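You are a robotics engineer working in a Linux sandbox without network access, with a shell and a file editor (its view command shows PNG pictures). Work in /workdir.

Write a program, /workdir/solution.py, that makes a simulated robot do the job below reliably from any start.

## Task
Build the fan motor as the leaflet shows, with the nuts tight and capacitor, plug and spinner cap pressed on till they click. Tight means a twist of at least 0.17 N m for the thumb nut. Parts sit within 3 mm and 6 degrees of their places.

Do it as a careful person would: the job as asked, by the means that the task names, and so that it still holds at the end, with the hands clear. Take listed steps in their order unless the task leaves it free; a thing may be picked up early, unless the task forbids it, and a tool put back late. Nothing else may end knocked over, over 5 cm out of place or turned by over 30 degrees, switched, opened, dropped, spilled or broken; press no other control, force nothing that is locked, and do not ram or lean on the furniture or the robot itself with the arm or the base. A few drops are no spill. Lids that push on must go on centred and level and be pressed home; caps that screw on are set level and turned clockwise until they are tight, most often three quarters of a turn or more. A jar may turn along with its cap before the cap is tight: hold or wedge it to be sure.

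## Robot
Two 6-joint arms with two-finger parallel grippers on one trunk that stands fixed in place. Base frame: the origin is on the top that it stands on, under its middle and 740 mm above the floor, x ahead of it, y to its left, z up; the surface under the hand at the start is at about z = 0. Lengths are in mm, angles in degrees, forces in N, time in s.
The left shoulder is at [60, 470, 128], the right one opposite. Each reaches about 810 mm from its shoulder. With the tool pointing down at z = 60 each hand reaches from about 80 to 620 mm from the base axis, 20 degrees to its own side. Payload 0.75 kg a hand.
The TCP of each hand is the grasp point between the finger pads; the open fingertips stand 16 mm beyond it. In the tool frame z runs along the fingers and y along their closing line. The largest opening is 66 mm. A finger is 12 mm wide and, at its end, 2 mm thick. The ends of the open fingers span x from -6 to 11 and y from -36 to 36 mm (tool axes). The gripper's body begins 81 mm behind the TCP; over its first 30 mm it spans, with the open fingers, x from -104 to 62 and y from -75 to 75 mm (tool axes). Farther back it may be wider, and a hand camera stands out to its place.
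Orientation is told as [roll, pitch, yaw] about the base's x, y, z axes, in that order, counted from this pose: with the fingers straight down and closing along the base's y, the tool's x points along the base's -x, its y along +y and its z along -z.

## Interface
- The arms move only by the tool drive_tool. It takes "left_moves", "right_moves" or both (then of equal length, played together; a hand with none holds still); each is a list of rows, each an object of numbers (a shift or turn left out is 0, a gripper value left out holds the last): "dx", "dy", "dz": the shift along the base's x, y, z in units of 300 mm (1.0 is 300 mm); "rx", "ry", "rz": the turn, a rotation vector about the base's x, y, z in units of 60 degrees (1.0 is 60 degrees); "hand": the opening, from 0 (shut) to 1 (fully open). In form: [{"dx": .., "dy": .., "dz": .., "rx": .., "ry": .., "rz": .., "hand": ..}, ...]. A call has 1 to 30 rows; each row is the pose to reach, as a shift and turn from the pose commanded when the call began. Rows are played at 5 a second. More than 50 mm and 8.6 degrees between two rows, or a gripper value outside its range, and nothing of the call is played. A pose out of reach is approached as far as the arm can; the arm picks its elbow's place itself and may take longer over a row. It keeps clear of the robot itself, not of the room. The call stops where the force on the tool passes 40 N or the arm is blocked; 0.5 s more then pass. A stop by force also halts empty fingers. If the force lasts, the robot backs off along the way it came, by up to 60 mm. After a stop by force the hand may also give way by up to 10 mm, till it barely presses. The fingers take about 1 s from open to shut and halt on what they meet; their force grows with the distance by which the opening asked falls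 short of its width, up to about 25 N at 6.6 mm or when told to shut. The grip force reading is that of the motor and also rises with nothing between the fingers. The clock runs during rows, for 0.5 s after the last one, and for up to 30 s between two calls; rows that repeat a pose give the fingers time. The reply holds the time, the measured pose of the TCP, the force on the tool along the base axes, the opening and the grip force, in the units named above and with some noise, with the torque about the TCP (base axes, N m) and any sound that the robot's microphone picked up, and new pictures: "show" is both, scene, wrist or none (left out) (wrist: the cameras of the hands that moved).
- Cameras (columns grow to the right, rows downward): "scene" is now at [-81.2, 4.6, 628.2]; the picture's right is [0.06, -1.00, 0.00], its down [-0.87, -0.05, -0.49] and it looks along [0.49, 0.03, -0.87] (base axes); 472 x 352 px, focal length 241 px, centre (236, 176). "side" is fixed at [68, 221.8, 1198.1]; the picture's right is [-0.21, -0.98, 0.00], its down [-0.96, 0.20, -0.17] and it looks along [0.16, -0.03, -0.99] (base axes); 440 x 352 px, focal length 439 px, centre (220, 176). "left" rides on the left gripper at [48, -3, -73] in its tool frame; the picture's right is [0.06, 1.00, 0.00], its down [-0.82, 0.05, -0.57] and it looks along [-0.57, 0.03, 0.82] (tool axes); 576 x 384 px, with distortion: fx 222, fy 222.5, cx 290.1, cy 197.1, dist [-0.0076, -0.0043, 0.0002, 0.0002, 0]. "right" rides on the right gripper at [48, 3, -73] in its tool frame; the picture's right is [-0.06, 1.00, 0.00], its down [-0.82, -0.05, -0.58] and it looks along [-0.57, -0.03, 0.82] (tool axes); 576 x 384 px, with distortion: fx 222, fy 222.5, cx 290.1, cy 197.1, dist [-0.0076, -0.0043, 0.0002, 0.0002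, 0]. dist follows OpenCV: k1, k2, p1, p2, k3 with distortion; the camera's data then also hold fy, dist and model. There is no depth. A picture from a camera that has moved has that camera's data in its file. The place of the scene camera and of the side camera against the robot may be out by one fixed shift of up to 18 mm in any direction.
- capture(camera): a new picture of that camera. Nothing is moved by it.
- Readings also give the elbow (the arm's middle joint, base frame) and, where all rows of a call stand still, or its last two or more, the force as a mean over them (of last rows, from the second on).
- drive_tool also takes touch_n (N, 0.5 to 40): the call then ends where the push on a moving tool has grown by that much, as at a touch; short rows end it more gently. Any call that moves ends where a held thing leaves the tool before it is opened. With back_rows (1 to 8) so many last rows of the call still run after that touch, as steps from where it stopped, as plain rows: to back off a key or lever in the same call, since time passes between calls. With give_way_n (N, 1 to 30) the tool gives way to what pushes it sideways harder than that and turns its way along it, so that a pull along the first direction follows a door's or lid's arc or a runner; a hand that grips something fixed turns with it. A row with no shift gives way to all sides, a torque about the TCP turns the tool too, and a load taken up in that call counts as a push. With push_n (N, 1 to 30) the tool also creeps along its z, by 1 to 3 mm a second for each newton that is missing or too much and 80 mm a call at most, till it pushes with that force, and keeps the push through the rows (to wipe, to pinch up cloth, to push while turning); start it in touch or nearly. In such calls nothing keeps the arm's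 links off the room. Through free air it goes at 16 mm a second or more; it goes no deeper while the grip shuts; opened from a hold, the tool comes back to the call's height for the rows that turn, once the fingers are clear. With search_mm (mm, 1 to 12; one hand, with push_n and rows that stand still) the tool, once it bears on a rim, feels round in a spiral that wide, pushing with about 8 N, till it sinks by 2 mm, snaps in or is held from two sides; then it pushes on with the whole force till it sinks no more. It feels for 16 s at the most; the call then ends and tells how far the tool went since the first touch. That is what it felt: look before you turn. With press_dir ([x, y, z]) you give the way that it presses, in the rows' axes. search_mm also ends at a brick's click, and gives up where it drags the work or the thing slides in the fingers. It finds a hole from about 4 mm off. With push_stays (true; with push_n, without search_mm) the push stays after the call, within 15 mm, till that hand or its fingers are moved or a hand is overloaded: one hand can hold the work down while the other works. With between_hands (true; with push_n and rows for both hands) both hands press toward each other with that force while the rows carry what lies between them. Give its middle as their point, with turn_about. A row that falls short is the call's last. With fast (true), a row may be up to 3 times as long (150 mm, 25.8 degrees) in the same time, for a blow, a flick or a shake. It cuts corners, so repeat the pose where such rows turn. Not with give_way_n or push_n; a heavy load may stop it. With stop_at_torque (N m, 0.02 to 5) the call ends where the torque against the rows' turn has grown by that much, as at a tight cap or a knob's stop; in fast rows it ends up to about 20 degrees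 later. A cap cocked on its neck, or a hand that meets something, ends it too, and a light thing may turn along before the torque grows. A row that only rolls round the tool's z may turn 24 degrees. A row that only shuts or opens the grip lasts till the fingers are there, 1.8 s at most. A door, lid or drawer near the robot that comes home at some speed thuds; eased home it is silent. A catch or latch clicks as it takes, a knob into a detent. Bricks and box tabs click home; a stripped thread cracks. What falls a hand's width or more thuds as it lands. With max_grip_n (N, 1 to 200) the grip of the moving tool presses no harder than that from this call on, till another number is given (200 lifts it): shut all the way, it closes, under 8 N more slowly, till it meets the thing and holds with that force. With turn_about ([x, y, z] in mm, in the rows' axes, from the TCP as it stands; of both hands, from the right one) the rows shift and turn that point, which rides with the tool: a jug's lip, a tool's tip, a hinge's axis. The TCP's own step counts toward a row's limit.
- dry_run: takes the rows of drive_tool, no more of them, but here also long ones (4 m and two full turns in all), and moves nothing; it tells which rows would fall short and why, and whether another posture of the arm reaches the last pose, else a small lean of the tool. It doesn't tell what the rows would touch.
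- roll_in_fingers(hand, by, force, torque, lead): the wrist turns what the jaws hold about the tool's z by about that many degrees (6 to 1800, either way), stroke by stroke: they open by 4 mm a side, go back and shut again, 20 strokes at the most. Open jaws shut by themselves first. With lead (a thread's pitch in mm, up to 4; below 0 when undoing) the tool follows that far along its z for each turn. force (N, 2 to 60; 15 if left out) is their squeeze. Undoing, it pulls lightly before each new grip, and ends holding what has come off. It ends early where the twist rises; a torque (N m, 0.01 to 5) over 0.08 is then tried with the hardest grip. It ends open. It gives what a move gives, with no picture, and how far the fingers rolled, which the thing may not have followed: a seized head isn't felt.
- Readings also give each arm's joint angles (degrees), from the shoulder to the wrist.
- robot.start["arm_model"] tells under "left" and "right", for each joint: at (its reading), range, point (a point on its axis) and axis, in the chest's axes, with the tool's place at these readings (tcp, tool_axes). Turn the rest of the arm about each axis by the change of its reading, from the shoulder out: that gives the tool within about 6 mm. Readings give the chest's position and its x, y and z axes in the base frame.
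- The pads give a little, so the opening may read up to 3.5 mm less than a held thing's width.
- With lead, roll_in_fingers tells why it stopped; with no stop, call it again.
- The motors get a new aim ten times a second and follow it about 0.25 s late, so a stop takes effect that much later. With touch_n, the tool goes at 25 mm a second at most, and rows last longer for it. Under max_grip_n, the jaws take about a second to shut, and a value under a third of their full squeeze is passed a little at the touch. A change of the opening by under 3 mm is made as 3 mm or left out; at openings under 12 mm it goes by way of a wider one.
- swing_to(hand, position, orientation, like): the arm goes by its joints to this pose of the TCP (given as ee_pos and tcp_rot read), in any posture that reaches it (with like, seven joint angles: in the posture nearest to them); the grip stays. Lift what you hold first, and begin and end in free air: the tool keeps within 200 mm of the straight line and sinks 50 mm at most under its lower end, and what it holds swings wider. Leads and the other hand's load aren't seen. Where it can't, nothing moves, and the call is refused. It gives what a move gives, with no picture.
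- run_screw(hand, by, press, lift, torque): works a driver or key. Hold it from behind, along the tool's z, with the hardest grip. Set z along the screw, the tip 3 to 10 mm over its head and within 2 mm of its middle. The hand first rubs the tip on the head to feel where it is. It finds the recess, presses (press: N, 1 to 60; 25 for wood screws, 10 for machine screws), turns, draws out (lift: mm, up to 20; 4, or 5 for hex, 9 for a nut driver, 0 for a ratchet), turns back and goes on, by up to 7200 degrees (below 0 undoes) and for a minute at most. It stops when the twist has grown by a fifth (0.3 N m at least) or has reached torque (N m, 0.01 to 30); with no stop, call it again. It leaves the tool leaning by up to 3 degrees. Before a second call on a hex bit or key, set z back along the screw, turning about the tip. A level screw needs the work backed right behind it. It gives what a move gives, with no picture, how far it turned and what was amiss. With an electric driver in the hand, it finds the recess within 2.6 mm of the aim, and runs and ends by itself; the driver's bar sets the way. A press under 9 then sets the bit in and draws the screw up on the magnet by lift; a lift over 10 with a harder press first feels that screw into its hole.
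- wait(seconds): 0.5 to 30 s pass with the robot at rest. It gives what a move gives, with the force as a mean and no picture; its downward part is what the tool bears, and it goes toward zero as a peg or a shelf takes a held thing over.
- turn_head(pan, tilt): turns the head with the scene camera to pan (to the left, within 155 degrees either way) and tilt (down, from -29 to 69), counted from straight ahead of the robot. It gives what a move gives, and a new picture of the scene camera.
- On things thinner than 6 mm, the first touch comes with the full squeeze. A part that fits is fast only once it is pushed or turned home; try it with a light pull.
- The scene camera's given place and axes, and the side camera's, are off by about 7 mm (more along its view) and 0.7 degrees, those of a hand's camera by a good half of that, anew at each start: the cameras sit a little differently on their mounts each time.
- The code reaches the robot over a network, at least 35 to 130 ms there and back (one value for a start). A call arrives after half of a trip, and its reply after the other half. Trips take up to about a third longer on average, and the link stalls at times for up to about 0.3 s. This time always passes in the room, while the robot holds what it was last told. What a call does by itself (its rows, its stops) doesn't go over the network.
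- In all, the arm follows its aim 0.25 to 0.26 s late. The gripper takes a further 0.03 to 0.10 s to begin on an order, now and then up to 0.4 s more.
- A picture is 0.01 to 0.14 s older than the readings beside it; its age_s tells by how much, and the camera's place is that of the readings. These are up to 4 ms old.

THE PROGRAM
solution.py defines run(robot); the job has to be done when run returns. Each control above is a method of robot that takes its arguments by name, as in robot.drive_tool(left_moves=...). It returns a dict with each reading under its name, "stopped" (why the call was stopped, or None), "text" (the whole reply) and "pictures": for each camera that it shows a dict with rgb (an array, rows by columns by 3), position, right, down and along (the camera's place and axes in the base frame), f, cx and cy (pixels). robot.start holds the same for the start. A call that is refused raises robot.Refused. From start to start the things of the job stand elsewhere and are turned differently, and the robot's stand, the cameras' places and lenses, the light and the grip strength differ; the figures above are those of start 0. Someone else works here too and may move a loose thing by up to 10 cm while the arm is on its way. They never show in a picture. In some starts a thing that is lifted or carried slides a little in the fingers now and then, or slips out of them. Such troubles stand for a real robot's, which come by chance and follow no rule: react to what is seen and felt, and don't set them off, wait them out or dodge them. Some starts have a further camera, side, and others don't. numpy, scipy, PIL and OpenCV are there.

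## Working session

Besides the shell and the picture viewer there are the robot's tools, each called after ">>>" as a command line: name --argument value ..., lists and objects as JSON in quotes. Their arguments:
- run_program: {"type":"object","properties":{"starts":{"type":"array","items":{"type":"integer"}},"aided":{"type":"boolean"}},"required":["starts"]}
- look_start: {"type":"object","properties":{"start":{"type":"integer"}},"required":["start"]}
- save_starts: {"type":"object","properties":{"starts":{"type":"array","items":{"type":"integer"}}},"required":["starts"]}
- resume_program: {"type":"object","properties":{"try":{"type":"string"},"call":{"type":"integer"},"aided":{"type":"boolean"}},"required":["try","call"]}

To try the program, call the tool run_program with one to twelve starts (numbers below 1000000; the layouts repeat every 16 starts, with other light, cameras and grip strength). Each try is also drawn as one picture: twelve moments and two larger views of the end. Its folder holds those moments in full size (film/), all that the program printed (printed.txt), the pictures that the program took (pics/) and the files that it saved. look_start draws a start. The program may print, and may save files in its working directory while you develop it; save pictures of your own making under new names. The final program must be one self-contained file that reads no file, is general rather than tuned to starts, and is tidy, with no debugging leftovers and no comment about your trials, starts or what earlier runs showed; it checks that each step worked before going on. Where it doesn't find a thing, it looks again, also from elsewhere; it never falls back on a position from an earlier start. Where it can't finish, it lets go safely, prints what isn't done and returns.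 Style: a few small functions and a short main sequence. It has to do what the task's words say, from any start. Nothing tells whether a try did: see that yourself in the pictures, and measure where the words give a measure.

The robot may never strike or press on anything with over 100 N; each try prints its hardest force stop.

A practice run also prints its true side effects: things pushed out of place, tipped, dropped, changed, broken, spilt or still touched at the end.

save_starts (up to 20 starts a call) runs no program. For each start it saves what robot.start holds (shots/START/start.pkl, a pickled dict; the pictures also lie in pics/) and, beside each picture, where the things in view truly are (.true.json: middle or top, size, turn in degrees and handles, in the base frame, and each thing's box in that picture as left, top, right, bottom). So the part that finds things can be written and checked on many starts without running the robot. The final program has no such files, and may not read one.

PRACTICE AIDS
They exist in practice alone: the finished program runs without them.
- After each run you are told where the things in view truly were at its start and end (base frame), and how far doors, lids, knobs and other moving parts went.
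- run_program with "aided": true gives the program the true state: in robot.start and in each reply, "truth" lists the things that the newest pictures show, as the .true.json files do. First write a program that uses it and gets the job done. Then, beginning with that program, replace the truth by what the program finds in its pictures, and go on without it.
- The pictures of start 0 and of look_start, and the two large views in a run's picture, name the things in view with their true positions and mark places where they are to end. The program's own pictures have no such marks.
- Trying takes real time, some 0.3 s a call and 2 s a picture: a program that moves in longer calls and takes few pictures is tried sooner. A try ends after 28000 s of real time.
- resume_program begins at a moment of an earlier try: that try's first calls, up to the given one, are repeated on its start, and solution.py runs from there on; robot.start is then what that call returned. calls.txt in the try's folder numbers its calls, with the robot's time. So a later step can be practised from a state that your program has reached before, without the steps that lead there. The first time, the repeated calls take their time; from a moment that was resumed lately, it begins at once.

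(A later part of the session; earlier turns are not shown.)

```bash
cd /workdir; tail -40 /tmp/dry0/dev.txt; wc -l src/*.py
```

```text
[139 313s]    hold impeller gap 42.6 len 1350 [0.77] [ 0.02  0.22 -0.04 -0.03  0.03 -0.  ] 
[142 323s]    hold impeller gap 42.6 len 1351 [0.77] [ 0.05  0.02 -0.07 -0.03  0.02 -0.03] 
[142 323s]    base share 0.60 len 315 [-0.02 -0.11 -0.05 -0.02 -0.    0.01]
[144 325s]     trim off [ 0.02  0.   -0.09] tilt [ 0.    0.01 -0.02] lead [-0.01 -0.94  0.44  0.19 -0.21 -0.03] push -0.2
[144 325s]   over rim 39.4 [-0.18  0.22 42.46 -0.32 -0.25  0.02] push -0.2
[145 327s]   dipped 39.4 [ 0.34 -0.46 32.26  0.77  0.57  0.02] push -0.2
[147 331s]   sunk [ 0.27 -0.36 -6.16  0.01 -0.01  0.03] push -0.2
[147 331s]  PECK impeller (0, 0) height -6.2 IN
[149 334s]    base share 0.23 len 1008 [ 0.01 -0.02  0.09  0.01 -0.01  0.01]
[149 334s]  SEEN impeller released at -6.2 [1.14] [ 0.01  0.09 -0.03  0.01 -0.01 -0.  ] sits 
[149 334s] STEP 18 spinner cap cpu 43
[149 334s]  fitting 0.00583986449025101 0.0 26 0.4
[149 334s]  plans [  inf 10.76]
[149 334s]  plan spinner cap [ 367.28 -245.04   24.59] move right cost 10.8 lean 38 width 26 tool tilt 45
[153 346s]    refit spinner cap q 1.08 [0.71 0.71] [ 0.11 -0.01  0.04 -0.01  0.23 -0.2 ]
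[155 348s]     trim off [-0.02 -0.03  0.01] tilt [-0.  0.  0.] lead [ 0.18  0.85  0.38  0.26 -0.28 -0.25] push -0.8
[155 348s]    at grip [ 0.01  0.03  0.03 -0.    0.   -0.  ] push -0.8
[156 349s]    gripped gap 25.0 (width 26.0) force 0.1
[157 351s]    hold spinner cap gap 25.0 len 225 [0.63] [ 0.01 -0.06  0.03 -0.17  0.03 -0.1 ] 
[157 351s]   put spinner cap cost 1.8927395668168097 at [140. -48.   0.] axis [-0.  0.  1.]
[160 363s]    hold spinner cap gap 25.0 len 225 [0.78] [ 0.03 -0.08 -0.03  0.16  0.08 -0.14] 
[163 367s]    down [ 0.11 -0.02 -8.   -0.    0.   -0.01] push -0.8
[165 369s]    refit spinner cap q 1.21 [0.61 0.6 ] [-0.11  0.01  0.    0.03  0.06 -0.09]
[165 369s]  plans [0.18]
[165 369s]  plan spinner cap [140.01 -48.01  11.5 ] direct left cost 0.2 lean 0 width 26 tool tilt 0
[169 387s]    refit spinner cap q 1.30 [0.51 0.56] [ 0.14 -0.02 -0.2   0.04  0.04  0.54]
[171 390s]     trim off [0.04 0.   0.05] tilt [-0.01  0.02  0.03] lead [-0.01  1.08  0.44  0.02 -0.21  0.26] push -0.2
[171 390s]    at grip [ 0.04 -0.02  0.05 -0.02 -0.02  0.03] push -0.2
[172 391s]    gripped gap 25.0 (width 26.0) force 0.0
[173 392s]    hold spinner cap gap 25.0 len 306 [0.86] [ 0.06 -0.01 -0.13  0.02  0.16  0.07] 
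[175 399s]    hold spinner cap gap 25.0 len 306 [0.73] [ 0.02 -0.01 -0.04  0.03 -0.09  0.06] 
[175 399s]    base share 0.57 len 258 [ 0.04 -0.08  0.09 -0.02  0.01  0.02]
[177 401s]     trim off [ 0.28  0.19 -0.03] tilt [ 0.01 -0.01  0.04] lead [-0.04 -0.94  0.44 -0.19 -0.21  0.25] push -0.2
[177 401s]   over rim 11.9 [-0.45  0.02 14.92 -0.32 -0.23 -0.04] push -0.2
[178 403s]   dipped 11.9 [ 0.08 -0.66  4.69  0.76  0.6  -0.04] push -0.2
[180 406s]   pressed 14 short by 0.0 push -0.2 snap
[180 406s]  PECK spinner cap (0, 0) height -12.0 IN
[182 409s]    base share 0.53 len 222 [ 0.08 -0.05  0.15 -0.01  0.    0.02]
[182 409s]  SEEN spinner cap released at -11.9 [1.21] [ 0.01  0.04 -0.45  0.04  0.1  -0.09] sits 
[184 415s] END [-12, -13]
   106 src/a_geom.py
   186 src/b_solid.py
   146 src/c_models.py
   190 src/d_arm.py
   245 src/e_view.py
   253 src/f_find.py
    68 src/g_calibrate.py
   168 src/h_plan.py
   189 src/i_bench.py
   210 src/j_handle.py
   157 src/k_build.py
   200 src/l_finish.py
  2118 total
```

```bash
cd /workdir; cat src/k_build.py src/l_finish.py
```

```text
# ---------------------------------------------------------------- bringing a part to its place

# A step gives the part, its place on the base, the built-in part that guides it, how far above its place it meets
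# rims, below what height it counts as in, and how far the hand may lean.
Step = collections.namedtuple('Step', 'kind place guide rims slack lean', defaults=(3, 15))
STEPS = [
    Step(BEARING, shift(z=24.1), None, [4], 5.5, 0),
    Step(YOKE, shift(z=40.1), None, [67.9]),
    *[Step(kind, turn(Z, angle) @ shift(32.6, 0, 28.6), YOKE, [37.5, 26.1], lean=8)
      for kind, angle in ((RED_POLE, 90), (RED_POLE, 270), (YELLOW_POLE, 0), (YELLOW_POLE, 180))],
    Step(ROTOR, shift(z=24.1), BEARING, [42, 28.8, 9], 4.5),
    Step(SPACER, shift(z=70.1), ROTOR, [96, 46.6]),
    Step(BEARING, shift(z=84.1), ROTOR, [82, 32.6]),
    Step(SHIELD, shift(z=66.1), None, [41.9], 2),
    *[Step(NUT, quarter @ shift(STUD, STUD, 97.2), None, [10.8], 7.5, 8) for quarter in QUARTERS],
    Step(PLUG, shift(0, 85, 24.1), None, [9], 3.5, 8),
    Step(CAPACITOR, shift(0, -85, 24.1), None, [8.5], 3.5, 8),
    Step(COLLAR, shift(z=116.7), None, [49.4]),
    Step(IMPELLER, shift(z=126.7), None, [39.4]),
    Step(CAP, shift(z=154.2), None, [11.9], 7, 8),
]
CLICKING = PLUG, CAPACITOR, CAP
# Where to try a part, along the tool's x and y from where its place is seen. The camera is least sure along x.
PECKS = ((0, 0), (-1.1, 0), (1.1, 0), (-0.5, 0.8), (-0.5, -0.8), (-2, 0), (0, 0), (2, 0), (0.5, 1.2), (0.5, -1.2))


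def drift(bench, view):
    """The small move that takes the motor from where it is kept to where this view shows it."""
    base = bench.fixed[BASE]
    others = [(kind, at) for kind, at in view.hand + bench.near(base[:3, 3]) if kind is not BASE]
    fitted = fit(BASE, [view], base, stiffness(0.7, 0.18, lever=view.at[:3, 3] - base[:3, 3]), others)
    log('   base share %.2f len %.0f' % (fitted.share, fitted.length), difference(fitted.at, base) * DEG)
    dump(view, [(BASE, fitted.at)], 'base', others)
    return fitted.at @ inverse(base)


def beside(bench, part, view, moved):
    """What may hide a built-in part in a view that shows the motor moved by so much."""
    return view.hand + [(kind, moved @ at) for kind, at in bench.near(part.middle, part)]


def place_of(bench, step):
    """Where a step's part belongs, going by how its guide sits."""
    guide = next((part for part in bench.built if part.kind is step.guide), None)
    if not guide:
        return bench.fixed[BASE] @ step.place
    nominal = bench.fixed[BASE] @ next(other.place for other in STEPS if other.kind is step.guide)
    leaning = onto(Z, guide.at[:3, 2]) if step.guide is ROTOR else np.eye(4)
    foot = np.r_[guide.at[:2, 3], nominal[2, 3]]
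    return shift(*foot) @ leaning @ shift(*-nominal[:3, 3]) @ bench.fixed[BASE] @ step.place


def over(arm, place, height):
    """The tool's pose that has the part in the hand so far above a place."""
    return place @ shift(z=height) @ inverse(arm.load.at)


def height_over(arm, place):
    return (inverse(place) @ arm.tool @ arm.load.at)[2, 3]


def sight(bench, step, view):
    """Measures the hold, the motor and the guide in one view, and gives the step's place as that view has it."""
    check_hold(bench, bench.left, view)
    moved = drift(bench, view)
    for guide in [part for part in bench.built if part.kind is step.guide is not BEARING]:
        seen = fit(guide.kind, [view], moved @ guide.at, stiffness(0.3, 0.4), beside(bench, guide, view, moved))
        log('   guide', guide.kind.name, 'share %.2f len %.0f' % (seen.share, seen.length), difference(seen.at, moved @ guide.at) * DEG, 'lean %.1f' % angle_between(seen.at[:3, 2], moved[:3, 2]), off_truth(apply(seen.at, guide.kind.middle)))
        dump(view, [(guide.kind, seen.at)], 'guide', beside(bench, guide, view, moved))
        guide.at = inverse(moved) @ seen.at
    return moved @ place_of(bench, step)


def aim(bench, step):
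    """Brings the part in the left hand over its place, turned as suits the arm best, and gives that place."""
    arm, place, height = bench.left, place_of(bench, step), max(step.rims[0], 78 * (step.kind is SHIELD)) + 12
    tools = place @ step.kind.alike @ inverse(arm.load.at)
    spare = arm.solve(shift(z=height + 3) @ tools)[1]
    awkward = costs(arm, tools, arm.gap + 8, bench.relief()).clip(0, 50) + (10 - spare).clip(0) / 5 + 20 * tools[:, 2, 2]
    arm.load.at = arm.load.at @ inverse(step.kind.alike[awkward.argmin()])
    for _ in range(3):
        goal = over(arm, place, height)
        place = sight(bench, step, bench.look(arm, goal))
        if np.linalg.norm((over(arm, place, height) - goal)[:3, 3]) < 2:
            break
    return place


def dip(arm, place, rim):
    """Lowers the part in the hand a little past a rim by the shoulder alone, whose moves scatter least and press
    lightly. Tells whether the part got past."""
    ready = arm.chain(arm.dipped(arm.solve(over(arm, place, rim))[0], -3))[0]
    if not arm.feel(ready):
        arm.trim(ready, arm.load.at[:3, 3], 0.45)
        log('  over rim', rim, off_place(arm, place))
        arm.drive([arm.dipped(arm.joints, height_over(arm, place) - rim + 7)], 10, True)
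    log('  dipped', rim, off_place(arm, place))
    return height_over(arm, place) < rim - 2


def wedge(arm, place, rim, relief):
    """Gets a box past the rim of a socket that is barely wider. Tilted, it dips in with one corner and slides into
    the socket's corner, where it stays while it comes upright. Tells whether that corner stopped it."""
    def tilted(ways, aside, height, rise=2.6):
        corner, (x, y) = shift(*half * ways), rise * ways / (2 * half)
        return over(arm, place @ shift(*aside * ways, height) @ nudged(corner, [0, 0, 0, -y, x, 0]) @ inverse(corner), 0)

    half, corners = arm.load.kind.corners[:, :2].max(axis=0), rectangle(-1, 1, -1, 1)
    ways = corners[costs(arm, np.array([tilted(ways, 0, rim) for ways in corners]), arm.gap, relief).argmin()]
    ready = arm.chain(arm.dipped(arm.solve(tilted(ways, -2, rim))[0], -3))[0]
    if arm.feel(ready):
        return False
    arm.trim(ready, arm.load.at[:3, 3], 0.7)
    log('  over rim', ways, (inverse(place)[:3, :3] @ (apply(arm.tool, arm.load.at[:3, 3]) - apply(ready, arm.load.at[:3, 3]))))
    slid = np.array([tilted(ways, 3.4, rim - 5.5, rise) for rise in np.linspace(2.6, 0, 6)])
    arm.drive([arm.dipped(arm.joints, 8), *arm.solve(slid)[0]], 10, True)
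    log('  wedged', rim, off_place(arm, place))
    return np.max((inverse(place) @ arm.tool @ arm.load.at)[:2, 3] * ways) < 2.3


def press(arm, goal, forces):
    """Pushes toward a tool pose, harder each time, till something clicks."""
    for force in forces:
        if not arm.clicked:
            arm.touch(goal, force, 8)
            log('  pressed', force, 'short by %.1f' % (arm.tool - goal)[2, 3], 'push', arm.push, arm.reply.get('heard'))


def sink(arm, place, slack):
    """Lowers the part in the hand along its guide, till it is in or stops twice in one place."""
    last = np.inf
    while slack < height_over(arm, place) < last - 1.5:
        aside, last = (inverse(place) @ arm.tool @ arm.load.at)[:2, 3], height_over(arm, place)
        arm.touch(over(arm, place @ shift(*aside * 0.6), -6), 8, 15)
        log('  sunk', off_place(arm, place))


def lower(bench, step):
    """Lowers the part in the left hand to its place, as far as it goes once it is past the rims. Where it bears on
    a rim, it is lifted and tried again a little aside."""
    arm, place, rims, boxy = bench.left, aim(bench, step), step.rims, step.kind in (PLUG, CAPACITOR)
    for peck in PECKS:
        aside = shift(*arm.tool[:2, :2] @ peck) @ place
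        if all(wedge(arm, aside, rim, bench.relief()) if boxy else dip(arm, aside, rim) for rim in rims):
            sink(arm, aside, step.slack)
            press(arm, over(arm, aside, -12), (14, 19) * (step.kind in CLICKING))
        height = height_over(arm, place)
        rims = [rim for rim in step.rims if rim < height + 5]
        log(' PECK', step.kind.name, peck, 'height %.1f' % height, 'IN' if height < step.slack or not rims or (boxy and arm.clicked) else 'blocked %.1f' % (height - rims[0]))
        if height < step.slack or not rims or (boxy and arm.clicked):
            return
        arm.move(shift(z=max(rims[0] - height, 0) + 7) @ arm.tool, speed=30, show='wrist')
        place = sight(bench, step, seen_by(arm))
    arm.move(shift(z=step.rims[0] + 15 - height_over(arm, place)) @ arm.tool, speed=40)
    raise Mishap(f'the {step.kind.name} would not go in')


# ---------------------------------------------------------------- making a part sit

def fingertips_at(tool, spot, middle=PADS[0]):
    """A tool pose, shifted so that its fingertips come to a spot."""
    return shift(*spot - apply(tool, np.array([middle, 0, TIP]))) @ tool


def tamp(arm, part, place, hold, width):
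    """Pushes a part down with the fingertips, above where they held it. Gives its height over its place as felt."""
    top = np.r_[apply(hold, PADS)[:2], part.kind.corners[:, 2].max()]
    above = fingertips_at(arm.tool, apply(part.at, top + 5 * Z))
    home = shift(z=apply(place, top)[2] - apply(part.at, top + 5 * Z)[2]) @ above
    arm.grip(2 if part.kind in (ROTOR, CAP) else max(width - 7, 12.5 * (part.kind is SPACER)))
    if not arm.feel(above):
        arm.trim(above, PADS, 0.6)
    press(arm, shift(z=-10) @ home, (22, 30) if part.kind in CLICKING else (6, 6))
    log('  TAMPED %.1f' % (arm.tool - home)[2, 3])
    return (arm.tool - home)[2, 3]


def square_up(bench, place):
    """Closes the fingers on a bearing that lies on the rim of its seat, across their last grip, to centre it."""
    arm = bench.left
    tools = np.array([fingertips_at(place @ quarter @ FINGERS_DOWN, apply(place, 6 * Z)) for quarter in QUARTERS])
    goal = tools[np.argmin(costs(arm, tools, 40, bench.relief()).clip(0, 50) + 60 * np.abs(tools[:, :, 1] @ arm.tool[:, 1]).round())]
    goal = drift(bench, bench.look(arm, goal @ shift(z=-APPROACH), opening=40)) @ goal
    if not arm.feel(goal):
        arm.trim(goal, PADS, 0.35)
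        arm.grip(27)
    log('  SQUARED', difference(inverse(goal) @ arm.tool, np.eye(4)) * DEG, 'gap %.1f' % arm.gap)


def round_nut(arm, place, height):
    """The tool's pose, turned as it is, with the fingertips beside a nut and so far above its foot."""
    return fingertips_at(onto(arm.tool[:3, 2], -place[:3, 2]) @ arm.tool, apply(place, height * Z), 0.5)


def take_nut(arm, place, angle, height, opening):
    """Takes a new hold on a nut, with the wrist at an angle. The hand rolls high, where it clears the rotor's shaft."""
    arm.grip(33)
    arm.trim(round_nut(arm, place, 10), PADS, 2.5)
    arm.roll(angle)
    arm.trim(round_nut(arm, place, height), PADS, 0.8)
    arm.grip(opening)
    log('   gripped', (arm.tool - round_nut(arm, place, height))[:3, 3], 'gap %.1f force %.1f' % (arm.gap, arm.reply['left_finger_force']), arm.reply['left_wrist_torque'], arm.reply['left_ft_force'])


def tighten(arm, place):
    """Twists a nut with a deep, hard grip across the way to the shaft; tells whether it came tight."""
    x, y = (inverse(place) @ arm.tool)[:2, 0]
    take_nut(arm, place, (arm.joints[5] - np.degrees(np.arctan2(y, x)) + 160) % 180 - 90, 6, 0)
    tight = arm.roll(arm.joints[5] - 45, 10, stop_at_torque=0.19) and 'torque' in arm.reply['stopped']
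    log('  ROLLED slow', apply(inverse(place) @ arm.tool, [0.5, 0, TIP]), 'roll %.1f gap %.1f' % (arm.joints[5], arm.gap), arm.reply['left_wrist_torque'], arm.reply['left_ft_force'], arm.reply.get('heard'), off_truth(apply(place, NUT.middle)))
    if tight:
        arm.roll(arm.joints[5] - 16, 10, stop_at_torque=0.27)
        log('  ROLLED more', apply(inverse(place) @ arm.tool, [0.5, 0, TIP]), 'roll %.1f gap %.1f' % (arm.joints[5], arm.gap), arm.reply['left_wrist_torque'], arm.reply['left_ft_force'], arm.reply.get('heard'), off_truth(apply(place, NUT.middle)))
    return tight


def screw_on(arm, place):
    """Runs a nut down its stud in long strokes of the wrist with a light grip; tells whether it came tight."""
    arm.grip(33)
    arm.roll(160)
    if arm.feel(round_nut(arm, place, 10)):
        return False
    for _ in range(10):
        take_nut(arm, place, 160, 10, 18.7)
        down = arm.roll(-160, stop_at_torque=0.08)
        log('  ROLLED fast', apply(inverse(place) @ arm.tool, [0.5, 0, TIP]), 'roll %.1f gap %.1f' % (arm.joints[5], arm.gap), arm.reply['left_wrist_torque'], arm.reply['left_ft_force'], arm.reply.get('heard'), off_truth(apply(place, NUT.middle)))
        if down and (tighten(arm, place) or tighten(arm, place)):
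            return True
    return False


def misfit(part, place):
    """How far a part is from its place: mm to the side, mm in height, and degrees of tilt. It can hardly be too low."""
    x, y, z = (inverse(place) @ part.at)[:3, 3]
    return np.array([np.hypot(x, y), max(z, -z / 2), angle_between(part.at[:3, 2], place[:3, 2])])


def sits(part, place):
    return part.quality > 0.4 and all(misfit(part, place) < (2, 2.5, 4.5))


def inspect(bench, step, view, height):
    """A step's part as a view shows it, at its place or hung up above it, and how that view has the motor moved.
    A part that is threaded on the shaft or a stud can only be off in height."""
    moved, place, threaded = drift(bench, view), place_of(bench, step), step.place[2, 3] > 70
    others, place = beside(bench, Part(step.kind, place), view, moved), moved @ place
    seated = stiffness((0.4, 0.4, 3), (0.7, 0.7, 5)) if threaded or step.kind is ROTOR else stiffness((2, 2, 0.3), 4)
    parts = [track(step.kind, view, place, seated, others, 1.5, 4)]
    if not sits(parts[0], place) or height > 3:
        for z in (height, *step.rims):
            parts.append(track(step.kind, view, place @ shift(z=z), seated if threaded else stiffness((2, 2, 1.5), 5), others))
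    part = max(parts, key=lambda part: part.quality + 0.05 * (part is parts[0]))
    log(' SEEN', step.kind.name, 'released at %.1f' % height, np.array([p.quality for p in parts]), difference(inverse(place) @ part.at, np.eye(4)) * DEG, 'sits' if sits(part, place) else 'OFF', off_truth(part.middle))
    dump(view, [(step.kind, part.at)], 'built', others)
    return part, moved


def finish(bench, step, hold, width):
    """Lets go of a part that is at its place, and works on it till it is seen to sit there and is fast if it has
    to be, or is heard or felt to, where that is surer. A part that won't is left as a loose one."""
    arm, kind, place = bench.left, step.kind, place_of(bench, step)
    opening = roomy(arm, place @ hold, width + np.array([5, 9, 14]), bench.relief())
    height = (inverse(place) @ arm.tool @ inverse(hold))[2, 3]
    felt, fast = False, kind not in (NUT, *CLICKING)
    for tries in range(4, -1, -1):
        part, moved = inspect(bench, step, let_go(arm, opening), height)
        kept = Part(kind, inverse(moved) @ part.at, part.quality)
        if felt or (arm.clicked and kind in CLICKING) or (fast and sits(kept, place)):
            bench.built.append(kept if sits(kept, place) else Part(kind, place))
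            return
        if not tries or part.quality < 0.4 or (height < -5 and kind is not ROTOR) or any(misfit(kept, place) > (5, 100, 14)):
            break
        with contextlib.suppress(Mishap):
            if kind is NUT:
                fast, height = screw_on(arm, moved @ place), 0
            elif step is STEPS[0]:
                square_up(bench, place)
            else:
                height = tamp(arm, part, moved @ place, hold, width)
                felt, fast = kind is ROTOR and abs(height) < 3, kind not in CLICKING or (height < 2 and tries < 3)
    if kept.quality > LIKELY:
        bench.loose.append(kept)
    raise Mishap(f'the {kind.name} does not sit fast in its place', None if kept in bench.loose else Part(kind, place))


def resume(bench, step, part):
    """Goes on with a part that is found at its place already, with the fingers round it as if they had put it there."""
    arm, grips, place = bench.left, GRIPS[step.kind], place_of(bench, step)
    holds = step.kind.alike[:, None] @ grips.holds
    table = costs(arm, place @ holds, grips.widths + 7, bench.relief(but=part)) + np.where(grips.leans <= step.lean, grips.leans, 99)
    best = np.unravel_index(table.argmin(), table.shape)
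    goal = shift(*part.at[:3, 3] - place[:3, 3]) @ place @ holds[best]
    bench.go(arm, goal @ shift(z=-APPROACH), opening=grips.widths[best[1]] + 7)
    arm.feel(goal)
    bench.loose.remove(part)
    finish(bench, step, holds[best], grips.widths[best[1]])


def build(bench, step):
    arm, place = bench.left, place_of(bench, step)
    arm.clicked = False
    for part in bench.loose:
        part.at = max(part.at @ part.kind.alike, key=lambda at: at[2, 2].round())
        if part.kind is step.kind and all(misfit(part, place) < (2, step.slack, 4.5)):
            return resume(bench, step, part)
    fetch(bench, step.kind, place, step.lean)
    part, width, arm.clicked = arm.load, arm.gap + 2, False
    try:
        lower(bench, step)
    except Mishap as mishap:
        log('  mishap', mishap)
        if arm.load or not mishap.lost.overlaps(Part(part.kind, place)):
            raise
    finish(bench, step, inverse(part.at), width)


# ---------------------------------------------------------------- the job

def prepare(bench, number):
    """Before a step, moves away the parts that the motor would be in the way of by the time they are needed."""
    base = bench.fixed[BASE]
    for part in [part for part in bench.loose if np.linalg.norm((part.middle - base[:3, 3])[:2]) < 170 and part.kind.radius < 40]:
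        needed = max(n for n, step in enumerate(STEPS) if step.kind is part.kind)
        relief = bench.relief(but=part)
        reliefs = [relief, Relief([(step.kind, base @ step.place) for step in STEPS[number:needed]], relief.heights)]
        now, later = (min(pick_costs(arm, part.kind, part.at, heights)[0].min() for arm in bench.arms) for heights in reliefs)
        if later > now + 3.5:
            plan = min(moving_plans(bench, part, relief), key=lambda plan: plan.cost)
            if np.isfinite(plan.cost):
                carry_out(bench, plan)


def empty_hands(bench):
    for arm in bench.arms:
        if arm.load:
            put_down(bench, arm)


def persist(bench, job, *arguments, tries=9):
    """Does a job. After a mishap it empties the hands, looks for what went missing and begins again."""
    mishap = None
    for _ in range(tries):
        try:
            if mishap and mishap.lost:
                bench.search(mishap.lost)
            empty_hands(bench)
            return job(bench, *arguments)
        except Mishap as latest:
            log('MISHAP', latest, latest.lost and latest.lost.middle)
            mishap = latest
    raise Unfinished(str(mishap))


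def clear_away(bench):
    bench.go(bench.working, PARKED[bench.working.side])
```

```bash
cd /workdir; cat tools/dry.py; cat exp/dry7.py; cat src/d_arm.py
```

```text
from fake import *
import dev
st=int(sys.argv[2]) if len(sys.argv)>2 else 0
K=dev._kinds(); B,P=pickle.load(open('/workdir/view/cal1.pkl','rb'))[st][1]
things=[(BASE,B),(BOARD,P)]+[(K[n],at) for n,at,q,ok in pickle.load(open(f'/workdir/view/gt{st}.pkl','rb'))]
things.append((Solid(box(0,4,-210,210,0,300,'white'),50),B@shift(175)@turn(Y,15)))
os.makedirs(f'/tmp/dry{st}',exist_ok=True); src=open(sys.argv[1]).read(); os.chdir(f'/tmp/dry{st}'); dev._LOG=open('dev.txt','w'); exec(compile(src,sys.argv[1],'exec'),vars(dev)); r=Fake(st,things)
if os.environ.get('PROF'):
    import cProfile,pstats; pr=cProfile.Profile(); pr.runcall(dev.run,r); pstats.Stats(pr).sort_stats('cumtime').print_stats(40)
else: dev.run(r)
print('calls',r.n,'pics',r.pics,'t',r.t)
def run(robot):
    r = Logged(robot); bench = Bench(r, [s.kind for s in STEPS]); t = _time.process_time(); bad = []
    B = robot.things[0][1]; bench.fixed = {BASE: B, BOARD: robot.things[1][1]}; bench.clutter = np.zeros_like(Relief([]).heights)
    for arm in bench.arms: arm.white = None
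    rest = robot.things[2:-1]; first = int(_os.environ.get('FIRST', 7))
    for step in STEPS[:first]:
        th = next(x for x in rest if x[0] is step.kind); rest = [x for x in rest if x is not th]; th[1] = B @ step.place; bench.built.append(Part(step.kind, th[1]))
    bench.loose = [Part(k, at, 0.8, 100) for k, at in rest]
    for n, step in list(enumerate(STEPS))[first:int(_os.environ.get('LAST', 19))]:
        log('STEP', n, step.kind.name, 'cpu %.0f' % (_time.process_time() - t))
        try:
            if n in (0, 17): persist(bench, prepare, n, tries=3)
            persist(bench, build, step, tries=2)
        except Unfinished as e:
            log('UNFINISHED', e); bad.append(n)
        except Exception:
            log('CRASH', _tb.format_exc()); bad.append(-n)
    persist(bench, clear_away)
    log('END', bad); print('step', n, 'bad', bad, 'cpu %.0f' % (_time.process_time() - t))


# ---------------------------------------------------------------- arms

UPPER_ARM, FOREARM, WRIST_TO_TCP = np.array([59.55, 0, 300]), 300.0, 199.7
JOINT_RANGES = np.array([(-170, 170), (-100, 67), (16, 174), (-150, 150), (10, 123), (-172, 172)])
# Degrees that each joint sags for a mm of lever of the elbow, the wrist, the tool and a load of 1 kg, and degrees
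# that it trails unloaded.
SAG = np.array([(0, 0, 0, 0), (7, 14, 11, 20), (0, 11, 3, 11), (0, 0, 21, 50), (0, 0, 21, 50), (0, 0, 0, 0)]) / 1e4
FRICTION = np.array([0.18, 0.42, 0.25, 0.18, 0.2, 0.25])
SHOULDER = np.eye(6)[1]
FINGERS_DOWN = pose(np.diag([-1.0, 1, -1]))


def read_pose(reply, side):
    angles = Rotation.from_euler('xyz', reply[side + '_tcp_rot'], degrees=True)
    return pose(angles.as_matrix(), reply[side + '_ee_pos']) @ FINGERS_DOWN


def camera_pose(picture):
    u, _, v = np.linalg.svd(np.transpose([picture['right'], picture['down'], picture['along']]))
    return pose(u @ v, picture['position'])


class Arm:
    """One arm. Its joints sag under their commands and trail them as they move, so the commands lead by as much."""

    def __init__(self, robot, side):
        self.robot, self.side, self.sign = robot, side, 1 if side == 'left' else -1
        self.shoulder = np.add(robot.start['arm_model'][side]['point'][1], robot.start['chest position']).round()
        self.offsets, self.white, self.clicked = np.zeros(6), None, False
        self.load, self.held_gap, self.fetched_from, self.shunned = None, 0, None, []
        self.note(robot.start)
        self.lead = self.lead_for(self.joints, 0)
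        self.mount = inverse(self.tool) @ camera_pose(robot.start['pictures'][side])

    def note(self, reply):
        self.reply = reply
        self.joints = self.solve(read_pose(reply, self.side))[0] + self.offsets
        self.gap = reply[self.side + '_finger_gap']
        self.push = reply[self.side + '_ft_force'][2]
        self.clicked |= any(sound in reply.get('heard', '') for sound in ('click', 'snap'))

    @property
    def tool(self):
        return self.chain(self.joints)[0]

    def chain(self, joints):
        """The tool's pose at these joint angles, and a point and a direction of each joint's axis."""
        axes = (-self.sign * Z, Y, Y, -self.sign * X, Y, -self.sign * X)
        links = (0 * X, UPPER_ARM, FOREARM * X, 0 * X, 0 * X, WRIST_TO_TCP * X)
        frame, points, directions = shift(*self.shoulder), [], []
        for angle, axis, link in zip(joints - np.array([0, 0, 90, 0, 0, 0]), axes, links):
            points.append(frame[:3, 3])
            directions.append(frame[:3, :3] @ axis)
            frame = frame @ turn(axis, angle) @ shift(*link)
        return frame @ turn(Y, 90), np.array(points), np.array(directions)

    def solve(self, tools):
        """The joint angles for one tool pose or a stack of them, and how many degrees of range each has to spare."""
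        x, y, z = np.moveaxis(tools[..., :3, 3] - WRIST_TO_TCP * tools[..., :3, 2] - self.shoulder, -1, 0)
        upper, kink = np.linalg.norm(UPPER_ARM), np.arctan2(UPPER_ARM[0], UPPER_ARM[2])
        bend = np.arccos(np.clip((x * x + y * y + z * z - upper ** 2 - FOREARM ** 2) / (2 * upper * FOREARM), -1, 1))
        lean = np.arctan2(np.hypot(x, y), z) - np.arctan2(FOREARM * np.sin(bend), upper + FOREARM * np.cos(bend))
        heading = np.arctan2(y, x)
        forearm = Rotation.from_euler('yz', np.stack([lean + bend - np.pi / 2, heading], -1).reshape(-1, 2))
        m = np.swapaxes(forearm.as_matrix(), 1, 2).reshape(tools[..., :3, :3].shape) @ tools[..., :3, :3]
        joints = np.degrees(np.stack([
            -self.sign * heading, lean - kink, bend + kink, -self.sign * np.arctan2(m[..., 1, 2], -m[..., 2, 2]),
            np.arccos(m[..., 0, 2].clip(-1, 1)), -self.sign * np.arctan2(m[..., 0, 1], -m[..., 0, 0])], -1))
        return joints, np.minimum(joints - JOINT_RANGES[:, 0], JOINT_RANGES[:, 1] - joints).min(axis=-1)

    def line(self, goal, joints):
        """Joint angles along the straight line to a tool pose, from where these joint angles put the tool."""
        start = self.chain(joints)[0]
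        step = difference(goal, start)
        count = int(max(np.linalg.norm(step[:3]) / 20, np.degrees(np.linalg.norm(step[3:])) / 8)) + 1
        path = self.solve(np.array([nudged(start, step * n / count) for n in range(1, count + 1)]))[0]
        return list(np.unwrap(np.r_[[joints], path], period=360, axis=0)[1:])

    def lead_for(self, joints, ways):
        """How far the command lies from these joint angles while each joint moves up (1) or down (-1) or rests (0)."""
        tool, pivots, axes = self.chain(joints)
        load, mass = (apply(tool, self.load.middle), self.load.kind.mass) if self.load else (tool[:3, 3], 0)
        levers = np.cross(axes[:, None], np.array([pivots[2], pivots[3], tool[:3, 3], load]) - pivots[:, None]) @ -Z
        sag = (SAG * levers) @ [1, 1, 1, mass]
        return ways * (FRICTION + 0.45 * np.abs(sag)) - sag

    def within_friction(self, factor):
        return self.lead.clip(self.lead_for(self.joints, -factor), self.lead_for(self.joints, factor))

    def commands(self, path, speed):
        """Joint commands that take the joints along a path at up to so many mm a second, and the way that each
        joint moves last. The first command only takes up the friction."""
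        result, ways = [], np.zeros(6)
        for last, joints in zip([self.joints, *path], path):
            turned = np.where(np.abs(joints - last) > 0.05, np.sign(joints - last), ways)
            if not result or np.any(turned != ways):
                result.append(last + self.lead_for(last, 0.7 * turned))
            ways, gone = turned, difference(self.chain(joints)[0], self.chain(last)[0])
            count = int(max(np.linalg.norm(gone[:3]) / (speed / 5), np.degrees(np.linalg.norm(gone[3:])) / 7.5)) + 1
            result += list(np.linspace(result[-1], joints + self.lead_for(joints, ways), count + 1)[1:])
        return result, ways

    def send(self, commands, opening=None, **options):
        """One call that plays joint commands, or none; tells whether it was stopped."""
        poses = [self.chain(joints - self.offsets)[0] for joints in [self.joints + self.lead, *commands]]
        steps = [difference(goal, poses[0]) / np.repeat([300, np.pi / 3], 3) for goal in poses[1:]]
        rows = [dict(zip(('dx', 'dy', 'dz', 'rx', 'ry', 'rz'), step.tolist())) for step in steps] or [{}, {}]
        if opening is not None:
            rows = [dict(row, hand=min(opening / 66, 1)) for row in rows]
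        command = commands[-1] if len(commands) else self.joints + self.lead
        try:
            self.note(self.robot.drive_tool(**{self.side + '_moves': rows}, **options))
        except self.robot.Refused as refusal:
            self.lead = self.lead_for(self.joints, 0)
            raise Mishap(f'a move was refused ({refusal})')
        self.lead, stopped = command - self.joints, self.reply['stopped']
        if 'out of reach' in self.reply['text']:
            self.lead = self.within_friction(1)
        if stopped:
            self.lead = self.lead_for(self.joints, -0.7 * SHOULDER) * ('the measured one' not in stopped)
        if self.load and self.gap < self.held_gap - 3:
            load, self.load = self.load, None
            raise Mishap(f'the {load.kind.name} slipped out of the fingers', Part(load.kind, self.tool @ load.at))
        return bool(stopped)

    def drive(self, path, speed=200, touching=False, show='none', **options):
        """Takes the joints along a path and tells whether they were stopped. A move through free air also shows how
        far the commands truly lead."""
        (commands, ways), chunk = self.commands(path, speed), 22
        if 'touch_n' in options:
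            self.send([commands.pop(0)])
        commands += commands[-1:] * (show != 'none')
        for first in range(0, len(commands), chunk):
            if self.send(commands[first:first + chunk], show=show if first + chunk >= len(commands) else 'none', **options):
                return True
        if not touching:
            self.lead += np.where(ways, 0.6 * (self.lead_for(self.joints, ways) - self.lead), 0)
            self.lead = self.within_friction(1.4)
        return False

    def move(self, goal, **options):
        """A straight line to a tool pose."""
        return self.drive(self.line(goal, self.joints), **options)

    def touch(self, goal, force=10, speed=25):
        """A straight line to a tool pose that ends where the hand bears on something; tells whether it does."""
        return self.move(goal, touching=True, touch_n=force, speed=speed)

    def feel(self, goal):
        """Like touch, but a touch only counts if it comes twice in one place, as friction feels much the same."""
        for _ in range(4):
            before = self.tool
            if not self.touch(goal):
                return False
            if np.linalg.norm((self.tool - before)[:3, 3]) < 2.5:
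                break
        return True

    def roll(self, angle, speed=115, **options):
        """Turns the last joint alone to an angle, at so many degrees a second; tells whether it was stopped."""
        start = self.joints + self.within_friction(1)
        return self.send(np.linspace(start, np.r_[start[:5], angle], int(abs(angle - start[5]) / (speed / 5)) + 2), **options)

    def grip(self, opening, **options):
        self.send([], opening, **options)

    def trim(self, goal, point, tolerance, tries=3):
        """Works off what friction leaves of the way to a tool pose, as seen at a point in the tool's axes. Small
        errors go by the shoulder and the wrist alone, whose moves scatter least."""
        used, scale = [1, 3, 4, 5], np.array([1, 1, 1, 50])
        for number in range(tries):
            tool, pivots, axes = self.chain(self.joints)
            here = apply(tool, point)
            slopes = twist(pivots, axes, here)[[0, 1, 2, 5]][:, used] * scale[:, None]
            step = np.linalg.solve(slopes, np.r_[apply(goal, point) - here, difference(goal, tool)[5]] * scale)
            sizes = np.abs(step) * np.linalg.norm(slopes, axis=0)
            needed = sizes > np.maximum(tolerance * (1 + number / 4), [1, 0, 0, 0])
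            log('    trim off', apply(goal, point) - here, 'tilt', difference(goal, tool)[3:] * 57.3, 'lead', self.lead - self.lead_for(self.joints, 0), 'push', self.push)
            if not needed.any():
                return
            if sizes[1:3].max() > 2.5:
                self.move(goal, speed=40)
            else:
                self.drive([self.joints + np.degrees(step * needed) @ np.eye(6)[used]])

    def dipped(self, joints, mm):
        """The joint angles at which a turn of the shoulder alone has lowered the tool by so many mm."""
        return joints + SHOULDER * np.degrees(mm / np.linalg.norm((self.chain(joints)[0][:3, 3] - self.shoulder)[:2]))
```

```bash
cd /workdir; FIRST=12 LAST=13 timeout 550 python3 tools/dry.py exp/dry7.py 0 2>&1 | tail -30; tail -60 /tmp/dry0/dev.txt
```

```text
call 20 left out of reach [291.51 124.33 237.13] [  56.17    9.96   75.54    0.04   92.66 -175.03]
call 20 left out of reach [295.59 135.45 240.43] [  54.83    8.62   76.72    0.03   92.84 -179.88]
call 20 left out of reach [299.25 146.62 243.57] [ 53.49   7.28  77.91   0.03  93.03 175.26]
step 12 bad [-12] cpu 5
calls 22 pics 4 t 44.39999999999999
[0 0s] STEP 12 thumb nut cpu 0
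[0 0s]  fitting 0.08581950358916707 0.0 23.0 0.4
[0 0s]  plans [0.17 1.29]
[0 0s]  plan thumb nut [139.3  134.37   6.93] direct left cost 0.2 lean 0 width 23 tool tilt 0
[2 6s]    refit thumb nut q 1.26 [0.73 0.71] [-0.03  0.09  0.26  0.03 -0.05 -0.14]
[4 9s]     trim off [-0.16  0.01  0.04] tilt [ 0.    0.   -0.07] lead [ 0.03  0.84  0.4  -0.18 -0.19 -0.05] push -0.2
[4 9s]    at grip [-0.03  0.17  0.04  0.   -0.   -0.07] push -0.2
[5 10s]    gripped gap 22.0 (width 23.0) force 0.0
[6 12s]    hold thumb nut gap 22.0 len 292 [0.84] [-0.09 -0.15  0.23  0.02 -0.12 -0.21] 
[7 16s]    hold thumb nut gap 22.0 len 292 [0.84] [ 0.07 -0.   -0.06 -0.03  0.15 -0.25] 
[7 16s]    base share 0.68 len 470 [-0.    0.01  0.01 -0.    0.    0.03]
[9 18s]     trim off [ 0.03 -0.    0.02] tilt [-0.01 -0.01 -0.  ] lead [-0.18 -0.01  0.44  0.17 -0.21 -0.25] push -0.2
[9 18s]   over rim 10.8 [-0.03  0.11 13.76  0.33  0.18  0.  ] push -0.2
[10 20s]   dipped 10.8 [ 0.21 -0.32  3.84 -0.79 -0.46  0.  ] push -0.2
[10 20s]  PECK thumb nut (0, 0) height 3.8 IN
[12 22s]    base share 0.55 len 760 [-0.02 -0.04 -0.04 -0.02  0.01  0.05]
[12 22s]  SEEN thumb nut released at 3.8 [1.34 1.29 1.29] [ 0.    0.05  5.19 -0.08  0.14 -0.12] OFF 
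[17 29s]     trim off [0.09 0.13 0.09] tilt [ 0.01 -0.03  0.  ] lead [-0.19  0.94  0.45 -0.03 -0.2  -0.26] push -0.2
[18 30s]     trim off [0.09 0.13 0.09] tilt [ 0.01 -0.03  0.  ] lead [-0.18  0.94  0.43 -0.03 -0.2   0.24] push -0.2
[19 31s]    gripped [-0.08 -0.13 -0.09] gap 18.7 force 0.0 [0.0, -0.01, 0.01] [-0.3, 0.6, -0.2]
[19 31s] CRASH Traceback (most recent call last):
  File "exp/dry7.py", line 13, in run
    for k,(s,a) in enumerate(items):
            ^^^^^^^^^^^^^^^^^^^^^^^^
  File "/workdir/src/l_finish.py", line 192, in persist
    return job(bench, *arguments)
  File "/workdir/src/l_finish.py", line 159, in build
    finish(bench, step, inverse(part.at), width)
    ~~~~~~^^^^^^^^^^^^^^^^^^^^^^^^^^^^^^^^^^^^^^
  File "/workdir/src/l_finish.py", line 120, in finish
    fast, height = screw_on(arm, moved @ place), 0
                   ~~~~~~~~^^^^^^^^^^^^^^^^^^^^
  File "/workdir/src/l_finish.py", line 70, in screw_on
    down = arm.roll(-160, stop_at_torque=0.08)
  File "/workdir/src/d_arm.py", line 164, in roll
    return self.send(np.linspace(start, np.r_[start[:5], angle], int(abs(angle - start[5]) / (speed / 5)) + 2), **options)
           ~~~~~~~~~^^^^^^^^^^^^^^^^^^^^^^^^^^^^^^^^^^^^^^^^^^^^^^^^^^^^^^^^^^^^^^^^^^^^^^^^^^^^^^^^^^^^^^^^^^^^^^^^^^^^^^
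  File "/workdir/src/d_arm.py", line 114, in send
    self.note(self.robot.drive_tool(**{self.side + '_moves': rows}, **options))
              ~~~~~~~~~~~~~~~~~~~~~^^^^^^^^^^^^^^^^^^^^^^^^^^^^^^^^^^^^^^^^^^^
  File "devlog.py", line 15, in call
    for u,v in uv: cv2.circle(im,(int(u*16),int(v*16)),int(4*scale**.7),colours[k%len(colours)],-1,cv2.LINE_AA,4)
            ^^^^^^^^^^^^^^^^^^^^^^^^
  File "/workdir/tools/fake.py", line 62, in drive_tool
    t=s.held['left'][0]; down=(inverse(s.things[0][1])@t[1])[2,3]<97.5
      ~~~~~~^^^^^^^^
KeyError: 'left'

[21 44s] END [-12]
```

```bash
cd /workdir; cat tools/fake.py
```

```text
# kinematic stand-in with a crude renderer, for catching programming errors
from dev import *
class Refused(Exception): pass
TO_RGB=np.linalg.inv(TO_COLOUR); WOOD=np.log(np.array([140,112,80.])+10)@TO_COLOUR
def render(cam,things,tool,gap):
    K=lens(444,580.7,394.7); im=np.zeros((768,1152,3),np.uint8); im[:]=[140,112,80]
    yy,xx=np.mgrid[0:768,0:1152].astype(np.float32); zb=np.zeros((768,1152),np.float32)
    fingers=[(Solid(loft(c.reshape(-1,4,3)[::s],'black'),100),tool) for c in finger_corners(gap) for s in (1,-1)]
    for s,at in things+fingers:
        f=s.front(at,cam[:3,3]); T=apply(inverse(cam)@at,s.triangles[f]); n=unit(s.areas[f]@at[:3,:3].T)
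        col=(np.exp((WOOD+PAINT_MEANS[s.paints[f]]+np.outer(n@[-.25,.15,.45]-.3,[1,0,0]))@TO_RGB)-10).clip(0,255)
        for t,c in zip(T,col):
            if t[:,2].min()<3: continue
            p=t@K.T; p=p[:,:2]/p[:,2:]; x0,y0=np.floor(p.min(0)).clip(0,2000).astype(int); x1,y1=np.ceil(p.max(0)).clip(0,2000).astype(int)+1
            if x0>=1152 or y0>=768: continue
            try: W=np.linalg.inv(np.c_[p,np.ones(3)].T).astype(np.float32)
            except np.linalg.LinAlgError: continue
            X_,Y_=xx[y0:y1,x0:x1],yy[y0:y1,x0:x1]; w=[a*X_+b*Y_+c_ for a,b,c_ in W]; d=sum(wi/z for wi,z in zip(w,t[:,2])); m=(w[0]>=0)&(w[1]>=0)&(w[2]>=0)&(d>zb[y0:y1,x0:x1])
            zb[y0:y1,x0:x1][m]=d[m]; im[y0:y1,x0:x1][m]=c
    return cv2.resize(im,(576,384),interpolation=cv2.INTER_AREA)
class Fake:
    Refused=Refused
    def __init__(s,start=0,things=(),G=None):
        s.start=pickle.load(open(f'/workdir/shots/{start}/start.pkl','rb')); s.o=dict(s.start); s.t=0; s.n=0; s.pics=0; s.things=[list(t) for t in things]; s.held={}; s.turns={}
        s.c={h:read_pose(s.start,h) for h in ('left','right')}; s.arms={h:Arm(s,h) for h in s.c}; s.q={h:a.joints.copy() for h,a in s.arms.items()}; s.cmd={h:a.chain(a.joints+a.lead)[0] for h,a in s.arms.items()}
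    def picture(s,h):
        cam=s.c[h]@s.arms[h].mount; s.pics+=1
        return {h:dict(rgb=render(cam,[tuple(t) for t in s.things],s.c[h],s.o[h+'_finger_gap']),position=cam[:3,3],right=cam[:3,0],down=cam[:3,1],along=cam[:3,2],f=222,cx=290.1,cy=197.1)}
    def out(s,show=None):
        s.n+=1
        for h,c in s.c.items():
            s.o[h+'_ee_pos']=c[:3,3].tolist(); s.o[h+'_tcp_rot']=Rotation.from_matrix((c@FINGERS_DOWN)[:3,:3]).as_euler('xyz',degrees=True).tolist()
        s.o['time_s']=s.t; s.o['stopped']=None; s.o['text']=''; s.o['heard']='snap' if s.n%7==0 else ''; s.o['pictures']=s.picture(show) if show else {}; return dict(s.o)
    def grip(s,h,gap):
        if (gap<1 or abs(gap-19.5)<.01) and h not in s.held:
            tip=apply(s.c[h],[3,0,13]); t=min(s.things[2:],key=lambda t:np.linalg.norm(apply(t[1],t[0].points)-tip,axis=1).min())
            q=apply(inverse(s.c[h])@t[1],t[0].points); q=q[(abs(q[:,0]-3)<15)&(abs(q[:,2]-8)<14)&(abs(q[:,1])<25)]
            if len(q): s.held[h]=(t,inverse(s.c[h])@t[1],np.ptp(q[:,1]))
        elif gap>=1 and abs(gap-19.5)>.01 and h in s.held:
            t=s.held.pop(h)[0]; low=apply(t[1],t[0].hull)[:,2].min()
            if low<8: t[1]=shift(z=-low)@t[1]
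            for st in STEPS:
                p=s.things[0][1]@st.place; a=(p@t[0].alike); a=a[np.argmin(np.linalg.norm((a-t[1])[:,:3]*[30,30,30,1],axis=(1,2)))]
                if st.kind is t[0] and np.linalg.norm((a-t[1])[:3,3])<13: t[1]=shift(z=max(5.5-1.2*s.turns.get(id(t),0),0)*(st.kind is NUT))@a
        s.o[h+'_finger_gap']=s.held[h][2]-1 if h in s.held else gap
    def drive_tool(s,show=None,**kw):
        for h in s.c:
            rows=kw.get(h+'_moves')
            if rows is None: continue
            assert 1<=len(rows)<=30; last=c0=s.cmd[h]; moved=h
            for r in rows:
                p=nudged(c0,np.array([r.get(k,0) for k in ('dx','dy','dz','rx','ry','rz')])*np.repeat([300,np.pi/3],3)); d=difference(p,last); last=s.cmd[h]=p
                assert np.linalg.norm(d[:3])<=50 and np.degrees(np.linalg.norm(d[3:]))<=(24 if np.linalg.norm(d[:3])<1e-6 else 8.6),d
                q,ok=s.arms[h].solve(p)
                if ok<-3: print('call',s.n,h,'out of reach',p[:3,3],q)
                A=s.arms[h]; A.load=Part(s.held[h][0][0],s.held[h][1]) if h in s.held else None; s.q[h]=s.q[h].clip(q-A.lead_for(q,1),q-A.lead_for(q,-1)); p=s.c[h]=A.chain(s.q[h])[0]
                if h in s.held: s.held[h][0][1]=p@s.held[h][1]
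                if 'hand' in r: s.grip(h,66*r['hand'])
            s.t+=len(rows)*.2+.5
        o=s.out(moved if show=='wrist' else None)
        if 'stop_at_torque' in kw:
            t=s.held['left'][0]; down=(inverse(s.things[0][1])@t[1])[2,3]<97.5
            if down: o['stopped']='torque'
            else: s.turns[id(t)]=s.turns.get(id(t),0)+1
        return o
    def capture(s,camera): return dict(pictures=s.picture(camera))
    def roll_in_fingers(s,**k):
        t=min(s.things[2:],key=lambda t:np.linalg.norm(t[1][:3,3]-apply(s.c['left'],[3,0,16]))); t[1]=shift(z=97.2-t[1][2,3])@t[1]
        return dict(s.out(),stopped='the torque')
    def __getattr__(s,name): return lambda **k:s.out()
```

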